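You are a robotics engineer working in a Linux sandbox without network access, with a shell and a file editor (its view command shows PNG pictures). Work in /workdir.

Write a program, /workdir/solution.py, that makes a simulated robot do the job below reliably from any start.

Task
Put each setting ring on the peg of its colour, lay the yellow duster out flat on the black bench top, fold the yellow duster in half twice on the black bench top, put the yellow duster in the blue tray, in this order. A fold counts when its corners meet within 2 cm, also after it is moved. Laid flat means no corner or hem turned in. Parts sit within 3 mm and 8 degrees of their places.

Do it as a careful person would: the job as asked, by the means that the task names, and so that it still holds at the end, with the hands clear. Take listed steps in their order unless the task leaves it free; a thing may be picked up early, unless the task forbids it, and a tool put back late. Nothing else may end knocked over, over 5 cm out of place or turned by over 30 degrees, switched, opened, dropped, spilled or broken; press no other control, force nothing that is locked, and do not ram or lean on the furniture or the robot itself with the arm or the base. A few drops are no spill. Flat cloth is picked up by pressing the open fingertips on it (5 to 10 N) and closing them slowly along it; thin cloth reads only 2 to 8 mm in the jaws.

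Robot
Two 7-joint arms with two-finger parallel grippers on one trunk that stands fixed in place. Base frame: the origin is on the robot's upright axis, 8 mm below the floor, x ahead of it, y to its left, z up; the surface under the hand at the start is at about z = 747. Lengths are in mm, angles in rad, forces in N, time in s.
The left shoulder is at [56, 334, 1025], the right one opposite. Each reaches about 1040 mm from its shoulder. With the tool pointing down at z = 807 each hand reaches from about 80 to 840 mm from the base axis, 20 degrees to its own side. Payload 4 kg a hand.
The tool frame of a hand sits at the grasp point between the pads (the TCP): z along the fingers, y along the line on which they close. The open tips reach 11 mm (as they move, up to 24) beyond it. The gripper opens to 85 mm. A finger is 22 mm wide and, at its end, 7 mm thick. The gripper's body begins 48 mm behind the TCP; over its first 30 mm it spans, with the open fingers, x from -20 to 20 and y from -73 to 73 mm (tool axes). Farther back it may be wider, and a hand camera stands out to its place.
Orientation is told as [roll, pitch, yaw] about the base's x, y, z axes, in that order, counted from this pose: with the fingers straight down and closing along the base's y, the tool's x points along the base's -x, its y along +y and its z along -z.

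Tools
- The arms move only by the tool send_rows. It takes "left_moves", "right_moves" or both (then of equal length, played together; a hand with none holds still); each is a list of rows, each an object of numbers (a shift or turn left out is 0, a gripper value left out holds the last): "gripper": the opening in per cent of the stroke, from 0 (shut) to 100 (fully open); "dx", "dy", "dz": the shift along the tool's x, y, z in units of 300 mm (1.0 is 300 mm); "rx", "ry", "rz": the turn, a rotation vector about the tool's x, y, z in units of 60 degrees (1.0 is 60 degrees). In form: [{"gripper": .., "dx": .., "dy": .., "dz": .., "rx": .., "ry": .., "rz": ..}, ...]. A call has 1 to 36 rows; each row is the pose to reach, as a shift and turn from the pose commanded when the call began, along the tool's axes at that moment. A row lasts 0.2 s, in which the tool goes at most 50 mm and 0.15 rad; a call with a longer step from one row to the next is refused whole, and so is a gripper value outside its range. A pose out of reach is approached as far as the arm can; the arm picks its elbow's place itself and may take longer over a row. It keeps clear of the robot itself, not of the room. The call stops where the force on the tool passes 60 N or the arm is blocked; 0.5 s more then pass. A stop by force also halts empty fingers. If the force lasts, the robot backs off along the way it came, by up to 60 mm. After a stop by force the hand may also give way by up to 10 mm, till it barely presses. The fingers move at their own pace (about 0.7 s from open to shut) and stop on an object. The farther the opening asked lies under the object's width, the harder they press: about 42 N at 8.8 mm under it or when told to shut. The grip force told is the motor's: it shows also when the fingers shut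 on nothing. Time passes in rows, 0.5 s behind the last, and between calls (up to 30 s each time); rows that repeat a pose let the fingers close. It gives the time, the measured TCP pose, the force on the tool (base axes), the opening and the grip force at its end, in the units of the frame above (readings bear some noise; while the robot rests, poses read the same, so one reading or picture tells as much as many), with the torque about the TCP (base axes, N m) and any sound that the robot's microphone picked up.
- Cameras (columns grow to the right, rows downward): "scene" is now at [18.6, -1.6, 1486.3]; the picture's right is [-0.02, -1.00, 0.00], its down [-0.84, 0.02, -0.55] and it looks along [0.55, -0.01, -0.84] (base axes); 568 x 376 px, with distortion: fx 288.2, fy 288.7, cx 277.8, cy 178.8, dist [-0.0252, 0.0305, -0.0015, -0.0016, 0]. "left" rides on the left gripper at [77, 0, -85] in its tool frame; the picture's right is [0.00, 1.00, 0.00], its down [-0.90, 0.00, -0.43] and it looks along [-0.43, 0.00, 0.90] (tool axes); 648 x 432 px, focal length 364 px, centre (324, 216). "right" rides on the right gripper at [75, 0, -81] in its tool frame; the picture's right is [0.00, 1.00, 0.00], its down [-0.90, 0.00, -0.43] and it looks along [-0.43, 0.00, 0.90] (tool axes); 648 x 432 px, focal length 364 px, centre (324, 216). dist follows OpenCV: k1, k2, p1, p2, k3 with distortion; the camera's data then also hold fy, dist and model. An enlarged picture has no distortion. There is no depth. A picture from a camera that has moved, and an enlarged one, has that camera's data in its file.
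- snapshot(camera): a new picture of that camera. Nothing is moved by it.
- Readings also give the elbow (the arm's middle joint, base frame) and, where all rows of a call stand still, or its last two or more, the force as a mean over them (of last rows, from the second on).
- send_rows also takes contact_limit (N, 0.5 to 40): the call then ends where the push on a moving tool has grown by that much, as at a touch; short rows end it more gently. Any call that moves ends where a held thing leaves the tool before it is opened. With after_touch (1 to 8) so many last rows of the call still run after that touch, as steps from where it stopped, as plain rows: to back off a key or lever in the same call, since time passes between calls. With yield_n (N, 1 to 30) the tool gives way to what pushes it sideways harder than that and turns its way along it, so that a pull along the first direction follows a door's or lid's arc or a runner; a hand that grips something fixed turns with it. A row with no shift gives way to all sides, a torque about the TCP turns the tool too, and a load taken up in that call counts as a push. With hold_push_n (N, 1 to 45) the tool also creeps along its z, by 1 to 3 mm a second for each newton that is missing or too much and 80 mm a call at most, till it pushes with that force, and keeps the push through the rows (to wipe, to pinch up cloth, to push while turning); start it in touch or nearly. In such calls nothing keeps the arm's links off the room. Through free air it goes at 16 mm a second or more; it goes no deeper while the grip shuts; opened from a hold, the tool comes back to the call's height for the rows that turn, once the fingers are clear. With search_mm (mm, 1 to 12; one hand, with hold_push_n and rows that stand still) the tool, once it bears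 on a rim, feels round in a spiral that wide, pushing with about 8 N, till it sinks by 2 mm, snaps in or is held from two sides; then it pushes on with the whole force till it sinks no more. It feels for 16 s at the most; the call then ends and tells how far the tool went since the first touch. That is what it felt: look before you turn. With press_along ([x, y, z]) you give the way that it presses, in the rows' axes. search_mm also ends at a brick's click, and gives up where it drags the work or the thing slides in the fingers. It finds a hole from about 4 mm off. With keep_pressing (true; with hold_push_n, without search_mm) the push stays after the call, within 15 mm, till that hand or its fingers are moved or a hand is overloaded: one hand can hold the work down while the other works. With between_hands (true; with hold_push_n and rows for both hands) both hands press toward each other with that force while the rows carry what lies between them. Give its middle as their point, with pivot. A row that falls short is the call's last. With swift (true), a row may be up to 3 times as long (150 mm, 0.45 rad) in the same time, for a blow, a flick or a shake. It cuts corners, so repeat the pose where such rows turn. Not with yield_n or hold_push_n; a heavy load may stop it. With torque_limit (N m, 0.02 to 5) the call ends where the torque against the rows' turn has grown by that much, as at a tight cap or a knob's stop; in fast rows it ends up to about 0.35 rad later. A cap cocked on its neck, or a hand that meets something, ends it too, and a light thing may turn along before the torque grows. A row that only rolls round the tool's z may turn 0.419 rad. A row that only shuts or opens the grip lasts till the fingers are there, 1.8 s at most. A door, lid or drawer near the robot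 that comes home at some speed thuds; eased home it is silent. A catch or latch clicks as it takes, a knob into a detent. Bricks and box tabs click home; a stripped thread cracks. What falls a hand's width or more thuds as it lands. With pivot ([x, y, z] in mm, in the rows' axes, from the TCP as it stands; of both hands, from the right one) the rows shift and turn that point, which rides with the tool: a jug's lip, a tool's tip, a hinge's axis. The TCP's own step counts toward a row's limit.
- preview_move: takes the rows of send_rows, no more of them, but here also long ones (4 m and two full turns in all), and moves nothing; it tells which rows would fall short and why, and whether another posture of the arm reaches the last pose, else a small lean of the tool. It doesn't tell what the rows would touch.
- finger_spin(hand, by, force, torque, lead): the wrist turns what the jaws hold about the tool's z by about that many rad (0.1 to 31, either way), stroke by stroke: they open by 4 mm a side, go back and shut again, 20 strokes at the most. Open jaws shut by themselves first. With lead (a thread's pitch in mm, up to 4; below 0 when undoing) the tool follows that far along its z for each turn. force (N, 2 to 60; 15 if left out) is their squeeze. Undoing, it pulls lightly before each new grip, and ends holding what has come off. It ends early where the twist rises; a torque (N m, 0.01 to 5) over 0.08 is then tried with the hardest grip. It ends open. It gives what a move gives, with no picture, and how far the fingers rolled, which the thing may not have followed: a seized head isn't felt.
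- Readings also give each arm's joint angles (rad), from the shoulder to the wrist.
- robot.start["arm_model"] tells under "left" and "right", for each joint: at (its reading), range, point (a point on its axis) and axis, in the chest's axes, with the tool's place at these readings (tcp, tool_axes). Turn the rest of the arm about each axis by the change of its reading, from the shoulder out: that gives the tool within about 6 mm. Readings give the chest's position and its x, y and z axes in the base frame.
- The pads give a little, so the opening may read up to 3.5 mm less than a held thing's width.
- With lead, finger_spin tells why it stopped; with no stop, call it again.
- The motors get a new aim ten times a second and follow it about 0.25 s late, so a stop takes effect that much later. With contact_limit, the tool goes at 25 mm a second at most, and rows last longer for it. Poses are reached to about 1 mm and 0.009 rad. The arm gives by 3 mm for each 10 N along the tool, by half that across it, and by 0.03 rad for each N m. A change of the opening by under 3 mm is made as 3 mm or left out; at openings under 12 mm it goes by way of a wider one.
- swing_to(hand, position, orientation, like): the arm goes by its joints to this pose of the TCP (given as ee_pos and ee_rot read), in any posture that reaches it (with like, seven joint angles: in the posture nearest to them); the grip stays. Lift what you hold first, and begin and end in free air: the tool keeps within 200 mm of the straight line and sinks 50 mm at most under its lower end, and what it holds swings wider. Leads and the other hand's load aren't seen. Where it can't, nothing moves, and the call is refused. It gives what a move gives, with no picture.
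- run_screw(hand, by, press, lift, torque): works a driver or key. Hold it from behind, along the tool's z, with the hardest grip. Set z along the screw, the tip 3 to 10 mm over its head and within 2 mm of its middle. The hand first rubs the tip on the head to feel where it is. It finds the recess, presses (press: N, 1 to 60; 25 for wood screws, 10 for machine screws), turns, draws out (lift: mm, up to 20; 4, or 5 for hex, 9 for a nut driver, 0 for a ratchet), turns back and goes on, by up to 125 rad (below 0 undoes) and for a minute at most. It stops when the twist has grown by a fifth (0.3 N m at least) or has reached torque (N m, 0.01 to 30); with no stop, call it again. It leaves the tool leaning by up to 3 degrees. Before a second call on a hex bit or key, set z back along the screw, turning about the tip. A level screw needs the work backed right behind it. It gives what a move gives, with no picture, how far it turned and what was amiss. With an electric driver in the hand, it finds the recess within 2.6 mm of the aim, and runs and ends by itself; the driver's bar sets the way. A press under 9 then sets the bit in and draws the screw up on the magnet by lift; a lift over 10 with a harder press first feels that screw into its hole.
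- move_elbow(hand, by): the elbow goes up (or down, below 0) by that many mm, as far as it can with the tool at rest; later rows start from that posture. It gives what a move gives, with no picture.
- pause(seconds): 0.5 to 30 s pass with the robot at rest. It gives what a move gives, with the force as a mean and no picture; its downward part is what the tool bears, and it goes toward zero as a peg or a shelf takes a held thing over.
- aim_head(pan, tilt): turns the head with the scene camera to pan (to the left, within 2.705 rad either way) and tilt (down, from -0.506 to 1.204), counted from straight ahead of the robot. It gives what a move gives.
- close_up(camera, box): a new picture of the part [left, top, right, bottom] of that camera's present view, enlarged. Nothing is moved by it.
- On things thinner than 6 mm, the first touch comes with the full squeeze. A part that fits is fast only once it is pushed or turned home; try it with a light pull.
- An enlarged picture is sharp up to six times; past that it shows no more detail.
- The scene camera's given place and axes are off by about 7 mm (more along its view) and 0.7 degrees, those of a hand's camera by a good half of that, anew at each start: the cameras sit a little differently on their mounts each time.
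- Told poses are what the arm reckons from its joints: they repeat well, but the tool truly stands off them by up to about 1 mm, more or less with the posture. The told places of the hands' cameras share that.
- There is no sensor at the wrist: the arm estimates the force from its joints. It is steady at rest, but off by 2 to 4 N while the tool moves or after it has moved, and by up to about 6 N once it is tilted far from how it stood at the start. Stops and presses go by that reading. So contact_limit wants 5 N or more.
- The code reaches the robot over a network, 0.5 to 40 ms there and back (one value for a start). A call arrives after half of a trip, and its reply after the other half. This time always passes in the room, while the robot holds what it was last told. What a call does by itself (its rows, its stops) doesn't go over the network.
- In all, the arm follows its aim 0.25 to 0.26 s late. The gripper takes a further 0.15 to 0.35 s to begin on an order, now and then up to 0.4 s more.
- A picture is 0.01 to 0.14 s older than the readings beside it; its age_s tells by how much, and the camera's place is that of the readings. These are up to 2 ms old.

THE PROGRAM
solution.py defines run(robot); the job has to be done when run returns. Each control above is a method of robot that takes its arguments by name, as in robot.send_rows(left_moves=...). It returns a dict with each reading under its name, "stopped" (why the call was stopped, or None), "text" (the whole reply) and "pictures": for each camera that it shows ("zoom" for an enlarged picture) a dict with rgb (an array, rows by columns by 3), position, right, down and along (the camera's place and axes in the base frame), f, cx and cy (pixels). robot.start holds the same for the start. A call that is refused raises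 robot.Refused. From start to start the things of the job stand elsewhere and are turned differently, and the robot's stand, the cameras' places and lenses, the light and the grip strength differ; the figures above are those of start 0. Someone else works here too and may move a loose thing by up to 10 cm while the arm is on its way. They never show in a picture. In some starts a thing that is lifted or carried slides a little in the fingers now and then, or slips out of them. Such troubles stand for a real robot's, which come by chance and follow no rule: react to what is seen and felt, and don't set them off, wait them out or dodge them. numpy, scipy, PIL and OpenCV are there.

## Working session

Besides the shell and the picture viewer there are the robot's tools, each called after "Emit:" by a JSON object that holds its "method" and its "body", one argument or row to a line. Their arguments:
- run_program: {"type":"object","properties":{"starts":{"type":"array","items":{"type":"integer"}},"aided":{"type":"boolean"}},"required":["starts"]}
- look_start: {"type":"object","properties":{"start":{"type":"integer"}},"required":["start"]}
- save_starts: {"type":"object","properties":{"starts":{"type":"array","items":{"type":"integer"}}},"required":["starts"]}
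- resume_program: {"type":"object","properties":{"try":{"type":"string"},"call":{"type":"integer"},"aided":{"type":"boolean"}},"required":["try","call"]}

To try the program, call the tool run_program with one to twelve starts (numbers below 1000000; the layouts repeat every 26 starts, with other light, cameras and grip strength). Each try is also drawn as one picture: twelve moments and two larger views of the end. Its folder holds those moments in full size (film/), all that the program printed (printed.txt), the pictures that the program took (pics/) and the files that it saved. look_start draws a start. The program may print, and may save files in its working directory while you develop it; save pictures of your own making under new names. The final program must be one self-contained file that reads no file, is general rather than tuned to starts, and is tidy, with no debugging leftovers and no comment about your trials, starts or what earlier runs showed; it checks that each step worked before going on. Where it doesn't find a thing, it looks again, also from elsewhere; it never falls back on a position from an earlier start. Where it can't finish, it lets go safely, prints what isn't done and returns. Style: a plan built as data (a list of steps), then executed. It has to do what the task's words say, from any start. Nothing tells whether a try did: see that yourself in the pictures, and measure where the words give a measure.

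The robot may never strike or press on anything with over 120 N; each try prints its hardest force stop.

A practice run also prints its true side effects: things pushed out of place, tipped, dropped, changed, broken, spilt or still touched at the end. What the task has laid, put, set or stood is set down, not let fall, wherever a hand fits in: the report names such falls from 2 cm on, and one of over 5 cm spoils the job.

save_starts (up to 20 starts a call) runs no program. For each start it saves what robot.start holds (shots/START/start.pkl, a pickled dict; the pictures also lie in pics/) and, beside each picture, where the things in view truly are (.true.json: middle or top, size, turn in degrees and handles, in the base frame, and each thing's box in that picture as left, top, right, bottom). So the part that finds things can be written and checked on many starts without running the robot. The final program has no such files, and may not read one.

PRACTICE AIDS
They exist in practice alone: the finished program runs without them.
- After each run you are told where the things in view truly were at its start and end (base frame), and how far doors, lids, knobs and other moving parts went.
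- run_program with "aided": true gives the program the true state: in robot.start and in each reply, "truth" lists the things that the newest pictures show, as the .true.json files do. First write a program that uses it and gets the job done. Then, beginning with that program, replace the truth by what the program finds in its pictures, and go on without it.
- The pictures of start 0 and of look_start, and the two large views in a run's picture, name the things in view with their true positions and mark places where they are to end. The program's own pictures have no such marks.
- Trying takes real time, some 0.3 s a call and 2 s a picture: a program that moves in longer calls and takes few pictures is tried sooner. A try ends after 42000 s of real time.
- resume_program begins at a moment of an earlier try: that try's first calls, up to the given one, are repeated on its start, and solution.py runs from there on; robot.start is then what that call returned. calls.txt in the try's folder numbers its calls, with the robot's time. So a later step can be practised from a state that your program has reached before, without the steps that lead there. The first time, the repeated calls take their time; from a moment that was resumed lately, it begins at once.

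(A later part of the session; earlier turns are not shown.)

View /workdir/tmp/a.png

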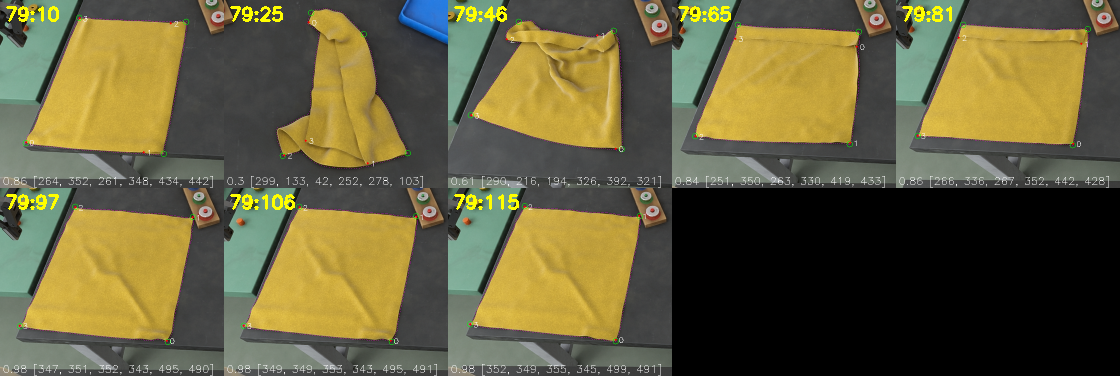

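```bash
cd /workdir; wc -l src/*.py; cat src/10_head.py src/20_arms.py
```

```text
  108 src/10_head.py
  221 src/20_arms.py
  158 src/30_views.py
  127 src/40_finding.py
  245 src/50_bench.py
  317 src/60_rings.py
  351 src/70_cloth.py
  166 src/75_flat.py
  116 src/78_fold.py
   66 src/80_plan.py
   80 src/base0.py
  104 src/dev.py
 2059 total
import contextlib
import itertools
from collections import Counter, namedtuple
from functools import partial

import cv2
import numpy as np
from scipy import ndimage
from scipy.optimize import least_squares
from scipy.spatial.transform import Rotation

HANDS = ("left", "right")
SHOULDER = {"left": np.array([60.0, 330.0]), "right": np.array([60.0, -330.0])}
SHOULDER_HEIGHT, UPPER_ARM, FOREARM, HAND_LENGTH = 1025.0, 421.0, 314.0, 310.0
ELBOW_ROOM = 510.0
REACH_ACROSS = 310.0
FINGERS_DOWN = np.diag([-1.0, 1.0, -1.0])
UP = np.array([0.0, 0.0, 1.0])
STROKE = 85.0
TIP = 24.5
HEAD_AIM = (0.0, 0.95)

# the hand and its camera as balls: x, y, z in the tool's axes and the radius
HAND_BALLS = np.array([[0, 50, -60, 24], [0, -50, -60, 24], [0, 0, -105, 51], [0, 0, -160, 51],
                       [0, 0, -220, 52], [80, 35, -100, 28], [80, -35, -100, 28]], float)
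ARM_RADII = (54, 58, 64, 70, 76, 76, 76, 80, 95)

COLOURS = ("white", "blue", "green", "red")
USUAL_BENCH_HEIGHT = 745.0
RING_HEIGHT = 14.0
BLOCK_HEIGHT = 18.0
STAND_HEIGHT = 38.0
TRAY_HEIGHT = 25.0

LARGEST_SIDE = 360.0
CORNERS_MEET = 20.0
PRESS = 7.5
EMPTY = 1.2
ONE_RIDGE = 3.0
WORK_PLACE = np.array([450.0, 60.0])

# hue, half the width of its range (degrees) and least saturation
HUES = {"red": (358, 16, 0.35), "green": (135, 40, 0.25), "blue": (218, 28, 0.3),
        "yellow": (52, 14, 0.33), "warm": (40, 28, 0.2)}


class Setback(Exception):
    """A step did not come off; it may be tried again."""


class Spoilt(Setback):
    """What an earlier step brought about no longer holds."""


def unit(v):
    v = np.asarray(v, float)
    return v / max(np.linalg.norm(v), 1e-9)


def heading(v):
    return float(np.arctan2(v[1], v[0]))


def toward(angle):
    return np.array([np.cos(angle), np.sin(angle)])


def left_of(v):
    return np.array([-v[1], v[0]])


def wrap(angle):
    return (angle + np.pi) % (2 * np.pi) - np.pi


def dist(a, b):
    return float(np.linalg.norm(np.asarray(a, float) - np.asarray(b, float)))


def grid_of(xs, ys):
    return np.array(list(itertools.product(xs, ys)), float)


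def hull_of(points):
    return cv2.convexHull(np.asarray(points, np.float32))[:, 0].astype(float)


def box_round(points):
    """The corners of the smallest rectangle round the points, anticlockwise."""
    corners = cv2.boxPoints(cv2.minAreaRect(np.asarray(points, np.float32))).astype(float)
    return corners[np.argsort([heading(c) for c in corners - corners.mean(axis=0)])]


def length_and_width(box):
    """The sides of a rectangle as vectors, the longer first."""
    return sorted((box[1] - box[0], box[2] - box[1]), key=np.linalg.norm, reverse=True)


def gap(outlines, points):
    """The least distance from the points to the outlines; below 0 if one lies within."""
    return min((-cv2.pointPolygonTest(np.float32(outline), (float(x), float(y)), True)
                for outline in outlines for x, y in np.reshape(points, (-1, 2))), default=1e3)


def circle(xy, radius):
    return xy + radius * toward(np.linspace(0, 2 * np.pi, 16, endpoint=False)).T



# ---------------------------------------------------------------------------------------------
# Moving the arms
# ---------------------------------------------------------------------------------------------

def pose(xy, z, yaw, lean=(0.0, 0.0)):
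    """A tool pose as six numbers. The yaw is not wrapped, so that it tells the wrist's winding;
    lean is the way (base x, y) in which the hand's body tips from the vertical, in rad."""
    return np.array([xy[0], xy[1], z, yaw, lean[0], lean[1]], float)


def axes_of(p):
    tip_over = Rotation.from_rotvec([-p[5], p[4], 0.0])
    return (tip_over * Rotation.from_euler("z", p[3])).as_matrix() @ FINGERS_DOWN


def fingers_of(p):
    """The way in which the fingers point."""
    lean = np.hypot(p[4], p[5])
    return -np.array([*(p[4:] * np.sinc(lean / np.pi)), np.cos(lean)])


def tip_of(p):
    return p[:3] + TIP * fingers_of(p)


def tip_pose(xy, z, yaw, lean=(0.0, 0.0)):
    """The pose that has the shut fingertips at xy, z."""
    p = pose(xy, z, yaw, lean)
    p[:3] -= TIP * fingers_of(p)
    return p


def shifted(p, dxy=(0.0, 0.0), dz=0.0):
    return p + np.array([dxy[0], dxy[1], dz, 0.0, 0.0, 0.0])


def nearer_hand(xy):
    return min(HANDS, key=lambda hand: dist(SHOULDER[hand], xy))


def easy_yaw(hand, xy):
    """The yaw at which the wrist is in the middle of its range."""
    return np.pi + heading(np.asarray(xy)[:2] - SHOULDER[hand])


def wound(hand, xy, yaw):
    """The same yaw, counted so that it lies in the wrist's range."""
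    middle = easy_yaw(hand, xy)
    return middle + wrap(yaw - middle)


def posture(hand, p):
    """Where the shoulder, the raised elbow and the wrist are at this pose."""
    shoulder = np.array([*SHOULDER[hand], SHOULDER_HEIGHT])
    wrist = p[:3] - HAND_LENGTH * fingers_of(p)
    reach, line = dist(wrist, shoulder), unit(wrist - shoulder)
    along = np.clip((FOREARM ** 2 + reach ** 2 - UPPER_ARM ** 2) / (2 * FOREARM * reach), -1, 1)
    forearm = along * line - np.sqrt(1 - along ** 2) * unit(UP - line[2] * line)
    return shoulder, wrist - FOREARM * forearm, wrist


def ease(hand, p):
    """Roughly by how many mm the arm stays within its limits at this pose."""
    shoulder, elbow, wrist = posture(hand, p)
    reach = dist(wrist, shoulder)
    bend = np.arccos(np.clip(unit(wrist - elbow) @ unit(p[:3] - wrist), -1, 1))
    twist = abs(p[3] - easy_yaw(hand, wrist))
    return min(reach - 230, 728 - reach, 300 * (1.98 - bend), 150 * (2.95 - twist),
               ELBOW_ROOM - abs(elbow[1]), REACH_ACROSS + p[1] * np.sign(shoulder[1]))


def hand_balls(p):
    return p[:3] + HAND_BALLS[:, :3] @ axes_of(p).T


def apart(poses):
    """Roughly how many mm of room two arms leave each other at these poses."""
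    if len(poses) < 2:
        return np.inf

    def balls(hand):
        p = poses[hand]
        shoulder, elbow, wrist = posture(hand, p)
        on_arm = [*np.linspace(wrist, elbow, 5), *np.linspace(elbow, shoulder, 5)[1:]]
        return np.array([*hand_balls(p), *on_arm]), np.r_[HAND_BALLS[:, 3], ARM_RADII]

    (left, sizes), (right, _) = balls("left"), balls("right")
    return (np.linalg.norm(left[:, None] - right, axis=2) - sizes[:, None] - sizes).min()


def comfort(margin):
    """A score for a margin in mm: 0 where it is ample, falling steeply as it runs out."""
    return np.minimum(margin - 30, 0) + 5 * np.minimum(margin - 10, 0)


def within_reach(hand, xy, z, yaw, lean):
    """A pose with the fingertips at xy, z, turned and leant as little otherwise than asked as the
    arm needs. Returns its score and the pose."""
    easy, choices = easy_yaw(hand, xy), []
    turned = np.clip(yaw, easy - 2.7, easy + 2.7)
    for extra in (0, 0.15, -0.15, 0.3, -0.3, 0.45, 0.6, 0.75, 0.9, 1.05):
        p = tip_pose(xy, z, turned, lean + extra * unit(SHOULDER[hand] - xy))
        score = comfort(ease(hand, p))
        choices.append((score - 40 * abs(extra) - 60 * abs(turned - yaw), p))
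        if score == 0:
            break
    return max(choices, key=lambda choice: choice[0])


class Arms:
    """Moves the hands through poses given in the base frame."""

    def __init__(self, robot):
        self.robot = robot
        self.state = robot.start
        self.wall = np.array([0.0, -600.0]), np.array([0.0, 1.0])

    def wall_room(self, p):
        """How far a hand at this pose stays from the wall beside the bench."""
        point, inward = self.wall
        return ((hand_balls(p)[:, :2] - point) @ inward - HAND_BALLS[:, 3]).min()

    def call(self, control, **arguments):
        try:
            self.state = getattr(self.robot, control)(**arguments)
        except self.robot.Refused as refusal:
            raise Setback(f"{control} was refused: {refusal}")
        return self.state

    def position(self, hand):
        return np.array(self.state[hand + "_ee_pos"], float)

    def axes(self, hand):
        return Rotation.from_euler("xyz", self.state[hand + "_ee_rot"]).as_matrix() @ FINGERS_DOWN

    def width(self, hand):
        return self.state[hand + "_width"]

    def holds(self, hand):
        return self.width(hand) >= EMPTY and (self.width(hand) < 12 or self.state[hand + "_finger_force"] > 8)

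    def force(self, hand):
        return np.array(self.state.get(hand + "_mean force", self.state[hand + "_contact_force"]))

    def pose(self, hand):
        place, axes = self.position(hand), self.axes(hand)
        back = -axes[:, 2]
        lean = unit(back[:2]) * np.arccos(np.clip(back[2], -1, 1))
        upright = Rotation.from_rotvec([lean[1], -lean[0], 0.0]).as_matrix() @ axes
        roll = self.state[hand + "_joint angles"][6]
        rough = easy_yaw(hand, place) + (roll if hand == "right" else -roll)
        return pose(place, place[2], rough + wrap(heading(-upright[:, 0]) - rough), lean)

    def row(self, hand, target, opening):
        axes = self.axes(hand)
        shift = axes.T @ (target[:3] - self.position(hand)) / 300
        turn = Rotation.from_matrix(axes.T @ axes_of(target)).as_rotvec() / (np.pi / 3)
        row = dict(zip(("dx", "dy", "dz", "rx", "ry", "rz"), map(float, [*shift, *turn])))
        if opening is not None:
            row["gripper"] = float(np.clip(100 * opening / STROKE, 0, 100))
        return row

    def raise_elbow(self, hand, sides=(-1, 1)):
        """Raises an elbow that has swung down to one of these sides (1 is the left)."""
        swing = self.state[hand + "_elbow"][1] - posture(hand, self.pose(hand))[1][1]
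        if abs(swing) > 45 and np.sign(swing) in sides:
            with contextlib.suppress(Setback):
                self.call("move_elbow", hand=hand, by=250)

    def follow(self, ways, step=42.0, turn=0.14, opening=None, slack=18, **options):
        """Takes each hand in `ways` along its list of poses, in step with the other.
        Returns why the motion was stopped, or None."""
        hands = list(ways)
        for hand in hands:
            if max(abs(p[1] - self.position(hand)[1]) for p in ways[hand]) > 60:
                self.raise_elbow(hand, [np.sign(SHOULDER[hand][1])])
        knots = np.array([[self.pose(h), *ways[h]] for h in hands]).transpose(1, 0, 2)
        if any(self.wall_room(p) < min(self.wall_room(here) - 3, 0) for knot in knots for p, here in zip(knot, knots[0])):
            raise Setback("the hand would come too near to the wall")
        track = []
        for a, b in zip(knots, knots[1:]):
            rows = max(np.linalg.norm((b - a)[:, :3], axis=1).max() / step,
                       np.linalg.norm((b - a)[:, 3:], axis=1).max() / turn, 1)
            track.extend(np.linspace(a, b, int(np.ceil(rows)) + 1)[1:])
        for first in range(0, len(track), 36):
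            part = track[first:first + 36]
            moves = {h + "_moves": [self.row(h, p[i], opening) for p in part]
                     for i, h in enumerate(hands)}
            stopped = self.call("send_rows", **moves, **options)["stopped"]
            if stopped and "contact_limit" in options:
                return stopped
            if stopped:
                raise Setback(stopped)
            for i, h in enumerate(hands):
                miss = self.pose(h) - part[-1][i]
                if max(np.linalg.norm(miss[:3]), 180 * np.linalg.norm(miss[3:])) > slack:
                    raise Setback(f"the {h} hand fell short of its pose")
            if first + 36 < len(track):
                rest = {h: [p[i] for p in track[first + 36:]] for i, h in enumerate(hands)}
                return self.follow(rest, step * 1.01, turn * 1.01, opening, slack, **options)
        return None

    def move(self, hand, *poses, **options):
        return self.follow({hand: poses}, **options)

    def settle(self, targets, within=0.4):
        """Corrects the small errors that a move leaves."""
        for _ in range(3):
            off = {h: [p] for h, p in targets.items() if dist(self.position(h), p[:3]) > within}
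            if not off:
                return
            self.follow(off)

    def rise(self, hands, by, **options):
        return self.follow({h: [shifted(self.pose(h), dz=by)] for h in hands}, **options)

    def grip(self, hands, *openings, **options):
        rows = [{"gripper": float(np.clip(100 * w / STROKE, 0, 100))} for w in openings]
        return self.call("send_rows", **{h + "_moves": rows for h in hands}, **options)
```

```bash
cd /workdir; cat src/30_views.py src/40_finding.py
```

```text
# ---------------------------------------------------------------------------------------------
# Pictures
# ---------------------------------------------------------------------------------------------

class View:
    """A white-balanced picture and where it was taken from. `error` is the camera's
    misplacement (a shift and a turn) in the axes `mount` of what carries it."""

    def __init__(self, picture, mount, error):
        self.told_place = np.array(picture["position"], float)
        self.told_axes = np.column_stack([picture[k] for k in ("right", "down", "along")])
        self.mount, self.error = mount, error
        self.lens = np.array([[picture["f"], 0, picture["cx"] - 0.5],
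                              [0, picture.get("fy", picture["f"]), picture["cy"] - 0.5],
                              [0, 0, 1]])
        rgb = np.ascontiguousarray(picture["rgb"])
        if "dist" in picture:
            rgb = cv2.undistort(rgb, self.lens, np.array(picture["dist"], float))
        cast = self.colour_cast(rgb)
        self.rgb = np.float32(np.minimum(rgb / cast, 255 / cast.max()))

    def colour_cast(self, rgb):
        """The tint that the colourless bench top has in this picture."""
        rows, columns = np.mgrid[:rgb.shape[0]:3, :rgb.shape[1]:3]
        rays = np.dstack([columns, rows, np.ones_like(rows)]) @ np.linalg.inv(self.lens).T @ self.axes.T
        xy = self.place[:2] + rays[..., :2] * (USUAL_BENCH_HEIGHT - self.place[2]) / np.minimum(rays[..., 2:], -0.01)
        samples = cv2.blur(np.float32(rgb), (3, 3))[::3, ::3][(np.abs(xy - (660, -50)) < (340, 450)).all(axis=2)]
        grey = samples[samples.min(axis=1) > 0.7 * samples.max(axis=1) + 3]
        return np.median(grey / grey.mean(axis=1, keepdims=True), axis=0) if len(grey) > 200 else np.ones(3)

    @property
    def place(self):
        return self.told_place + self.mount @ self.error[:3]

    @property
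    def axes(self):
        return Rotation.from_rotvec(self.mount @ self.error[3:]).as_matrix() @ self.told_axes

    def pixels(self, xy, z):
        xy = np.asarray(xy, float)
        points = np.concatenate([xy, np.full((*xy.shape[:-1], 1), z)], axis=-1)
        seen = (points - self.place) @ self.axes @ self.lens.T
        return seen[..., :2] / np.maximum(seen[..., 2:], 1.0)

    def ground(self, pixel, z):
        ray = self.axes @ np.linalg.solve(self.lens, [pixel[0], pixel[1], 1.0])
        return (self.place + ray * (z - self.place[2]) / ray[2])[:2]

    def lifted(self, xy, z, other_z):
        """Where a thing taken to be at xy, z is if its height is other_z."""
        return self.ground(self.pixels(xy, z), other_z)


def has_hue(hue, colour):
    return np.abs((hue - HUES[colour][0] + 180) % 360 - 180) < HUES[colour][1]


class Plan:
    """A view redrawn as a map of the level z: columns run along x, rows along y."""

    def __init__(self, view, middle, half, z, scale=1.0):
        self.view, self.z, self.scale = view, z, scale
        self.origin = np.asarray(middle, float)[:2] - half
        steps = np.arange(int(2 * half * scale) + 1) / scale
        self.grid = np.stack(np.meshgrid(steps, steps), axis=-1) + self.origin
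        at = view.pixels(self.grid, z).astype(np.float32)
        self.seen = ((at > 1) & (at < np.array(view.rgb.shape[1::-1]) - 2)).all(axis=2)
        self.rgb = cv2.remap(view.rgb, at, None, cv2.INTER_LINEAR, None, cv2.BORDER_REPLICATE)
        smooth = cv2.GaussianBlur(self.rgb, (0, 0), 0.8)
        self.hue, self.saturation, self.value = cv2.split(cv2.cvtColor(smooth, cv2.COLOR_RGB2HSV))

    def cells(self, xy):
        return (np.asarray(xy, float) - self.origin) * self.scale

    def coloured(self, colour):
        vivid = (self.saturation > HUES[colour][2]) & (self.value > 22)
        return has_hue(self.hue, colour) & vivid & self.seen

    def disc(self, across):
        size = 2 * int(across * self.scale / 2) + 1
        return cv2.getStructuringElement(cv2.MORPH_ELLIPSE, (size, size))

    def shaped(self, mask, operation, across):
        return cv2.morphologyEx(mask.astype(np.uint8), operation, self.disc(across)) > 0

    def inside(self, polygon):
        mask = np.zeros(self.seen.shape, np.uint8)
        return cv2.fillPoly(mask, [np.round(self.cells(polygon)).astype(np.int32)], 1) > 0

    def area(self, mask):
        return mask.sum() / self.scale ** 2

    def patches(self, mask, least):
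        """The connected parts of a mask that cover `least` mm² or more, the largest first."""
        count, labels, stats, _ = cv2.connectedComponentsWithStats(mask.astype(np.uint8))
        areas = stats[:, cv2.CC_STAT_AREA] / self.scale ** 2
        return [labels == i for i in np.argsort(-areas) if i and areas[i] >= least]

    def sample(self, image, xy):
        at = self.cells(xy).astype(np.float32)
        return cv2.remap(image, at, None, cv2.INTER_LINEAR, None, cv2.BORDER_REPLICATE)


class Eyes:
    """Takes pictures, and learns how each camera truly sits."""

    def __init__(self, robot, arms):
        self.robot, self.arms = robot, arms
        self.errors = {camera: np.zeros(6) for camera in ("scene", *HANDS)}
        self.last = {}
        for camera, picture in robot.start["pictures"].items():
            self.keep(camera, picture)

    def mount(self, camera):
        if camera == "scene":
            return np.zeros(3), np.eye(3)
        return self.arms.position(camera), self.arms.axes(camera)

    def keep(self, camera, picture):
        origin, mount = self.mount(camera)
        self.last[camera] = origin, View(picture, mount, self.errors[camera])
        return self.last[camera][1]

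    def whole(self, camera):
        return self.keep(camera, self.robot.snapshot(camera=camera)["pictures"][camera])

    def close(self, camera, xy, z, half):
        """An enlarged view of everything within `half` mm of a point."""
        (origin, mount), (then, view) = self.mount(camera), self.last[camera]
        rim = np.array([[*p, z] for p in circle(xy, half)])
        rim = then + (rim - origin) @ mount @ view.mount.T
        at = np.array([view.pixels(p[:2], p[2]) for p in rim])
        full = np.array(view.rgb.shape[1::-1])
        size = full * np.clip((np.ptp(at, axis=0) / full).max(), 1 / 6, 1)
        first = np.clip((at.min(axis=0) + at.max(axis=0) - size) / 2, 0, full - size)
        box = [int(round(v)) for v in (*first, *(first + size))]
        picture = self.robot.close_up(camera=camera, box=box)["pictures"]["zoom"]
        return View(picture, mount, self.errors[camera])

    def seat(self, hand):
        """A hand camera's place and its line of sight, in the tool's axes."""
        origin, view = self.last[hand]
        return view.mount.T @ (view.place - origin), view.mount.T @ view.axes[:, 2]

    def calibrate(self, camera, misfit, unknowns=()):
        """Sets the camera's error, and returns the unknowns, that make misfit(unknowns) least."""
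        error = self.errors[camera]
        usual = np.repeat([7.0, 0.012] if camera == "scene" else [4.0, 0.007], 3)

        def residuals(guess):
            error[:] = guess[:6] * usual
            return np.r_[guess[:6], np.ravel(misfit(guess[6:])) / 0.5]

        best = least_squares(residuals, np.r_[error / usual, unknowns], loss="soft_l1").x
        residuals(best)
        return best[6:]


# ---------------------------------------------------------------------------------------------
# Finding things in pictures
# ---------------------------------------------------------------------------------------------

Round = namedtuple("Round", "xy radius support")
Ring = namedtuple("Ring", "xy radius bore colour")


def rim_near(plan, xy, radius, slack):
    """The circle along the sharpest edge within `slack` mm of the given one; its support is the
    share of the way round on which that edge was found."""
    ways = toward(np.linspace(0, 2 * np.pi, 120, endpoint=False)).T
    for reach in (slack, min(slack, 1.0)):
        radii = np.arange(max(radius - reach - 0.5, 0), radius + reach + 0.5, 0.05)
        strip = plan.sample(plan.rgb, xy + ways[:, None] * radii[:, None])
        steep = np.linalg.norm(ndimage.gaussian_filter1d(strip, 5, axis=1, order=1), axis=2)
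        edge = xy + ways * radii[steep.argmax(axis=1), None]
        fit = least_squares(lambda c: np.linalg.norm(edge - c[:2], axis=1) - c[2],
                            [*xy, np.median(np.linalg.norm(edge - xy, axis=1))],
                            loss="cauchy", f_scale=0.25)
        xy, radius = fit.x[:2], fit.x[2]
    return Round(xy, radius, float(np.mean(np.abs(fit.fun) < 0.5)))


def as_round(plan, patch):
    return plan.grid[patch].mean(axis=0), np.sqrt(plan.area(patch) / np.pi)


def pale(plan, share=0.0):
    """What is colourless, clearly brighter than the bench about it, and has at least that share
    of the greatest brightness near it."""
    dim = cv2.GaussianBlur(plan.rgb.min(axis=2), (0, 0), 0.8)
    bench = ndimage.grey_opening(dim, size=int(48 * plan.scale))
    least = np.maximum(np.minimum(1.3 * bench + 8, bench + 50),
                       share * ndimage.maximum_filter(dim, size=int(24 * plan.scale)))
    return (dim > least) & (plan.saturation < 0.2) & plan.seen


def peg_discs(plan):
    """The coloured discs round the pegs' feet, by colour."""
    wood, discs = plan.coloured("warm"), {}
    for colour in ("red", "green", "blue", "white"):
        mask = pale(plan) & (plan.saturation < 0.13) if colour == "white" else plan.coloured(colour)
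        mask = plan.shaped(ndimage.binary_fill_holes(mask), cv2.MORPH_OPEN, 7)
        for patch in plan.patches(mask, 400):
            xy, radius = as_round(plan, plan.inside(hull_of(plan.grid[patch])))
            border = np.abs(np.linalg.norm(plan.grid - xy, axis=2) - radius - 4) < 2
            if radius < 32 and wood[border].mean() > 0.5 and plan.seen[border].all():
                rim = rim_near(plan, xy, radius, 3.0)
                if rim.support > 0.6 and all(dist(xy, d.xy) > 30 for d in discs.values()):
                    discs[colour] = rim
    return discs


def band_colour(plan, xy, radius):
    """The colour on the side of a ring that faces the camera; None if it does not show."""
    facing = heading(plan.view.place[:2] - xy)
    side = np.array([[plan.view.lifted(xy + radius * toward(facing + a), plan.z - below, plan.z)
                      for a in np.linspace(-0.7, 0.7, 15)] for below in (5, 7, 9)])
    if np.linalg.norm(side[1] - xy, axis=1).max() < radius + 1.5:
        return None
    typical = np.median(plan.sample(plan.rgb, side), axis=(0, 1), keepdims=True)
    hue, saturation, _ = cv2.cvtColor(typical, cv2.COLOR_RGB2HSV)[0, 0]
    if saturation < 0.14:
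        return "white"
    return next((c for c in COLOURS if c in HUES and has_hue(hue, c)), None)


def loose_rings(plan):
    """The rings that lie on the bench: pale, round and with a dark bore."""
    rings, patches = [], []
    for share in (0.0, 0.75):
        whole = ndimage.binary_fill_holes(pale(plan, share))
        patches += plan.patches(plan.shaped(whole, cv2.MORPH_OPEN, 14), 350)
    for patch in patches:
        middle, size = as_round(plan, patch)
        if size > 27 or any(dist(middle, ring.xy) < 15 for ring in rings):
            continue
        dark = patch & (plan.value < 0.72 * np.median(plan.value[patch]))
        holes = [as_round(plan, hole) for hole in
                 plan.patches(plan.shaped(dark, cv2.MORPH_OPEN, 3), 12)]
        holes = [(xy, bore) for xy, bore in holes if dist(xy, middle) < 7 and bore < 0.5 * size]
        if not holes:
            continue
        xy, bore = holes[0]
        outline = patch & ~ndimage.binary_erosion(patch)
        rough = np.percentile(np.linalg.norm(plan.grid[outline] - xy, axis=1), 25)
        rim = rim_near(plan, xy, rough, 1.5)
        if rim.support > 0.55 and dist(rim.xy, xy) < 1.5:
            rings.append(Ring(rim.xy, rim.radius, bore, band_colour(plan, rim.xy, rim.radius)))
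    return rings


def front_edge(plan):
    """A point on the bench's front edge and the way from there onto the bench. The top's front
    face shows as a thin dark line."""
    ys = np.arange(-330.0, 331.0, 10.0)
    xs = np.arange(150.0, 420.0)
    found = []
    for slope in np.arange(-0.3, 0.3, 0.004):
        lines = np.stack([xs[:, None] + slope * ys, np.tile(ys, (len(xs), 1))], axis=-1)
        shade = np.log(plan.sample(plan.value, lines) + 5)
        dip = np.median(np.minimum(shade[:-20], shade[20:]) - shade[10:-10], axis=1)
        found.append((dip.max(), xs[10 + dip.argmax()], slope))
    _, x, slope = max(found)
    return np.array([x + 5, 0.0]), unit([1.0, -slope])


def side_edge(plan, front, side):
    """A point on the bench's left (1) or right (-1) edge, beyond which all is brighter, and the
    way from there onto the bench."""
    point, inward = front
    outward, reach = side * left_of(inward), np.arange(250.0, 800.0, 4.0)
    lines = point + reach[:, None, None] * outward + np.arange(30.0, 750.0, 10.0)[:, None] * inward
    shade = np.percentile(plan.sample(plan.rgb[..., 1], lines), 45, axis=1)
    beyond = np.r_[shade[:-1] > 1.6 * np.median(shade[:40]), True]
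    return point + (reach[beyond.argmax()] - 25) * outward, -outward


def tops_of(plan, colour, height, least):
    """The corners of the tops of boxes of that colour and height, from a map of their level."""
    whole = ndimage.binary_fill_holes(plan.shaped(plan.coloured(colour), cv2.MORPH_CLOSE, 9))
    eye = plan.view.place
    foot = eye[:2] + (plan.grid - eye[:2]) * (1 - height / (eye[2] - plan.z + height))
    return [box_round(plan.grid[patch & (plan.sample(np.float32(patch), foot) > 0.5)])
            for patch in plan.patches(plan.shaped(whole, cv2.MORPH_OPEN, 9), least)]
```

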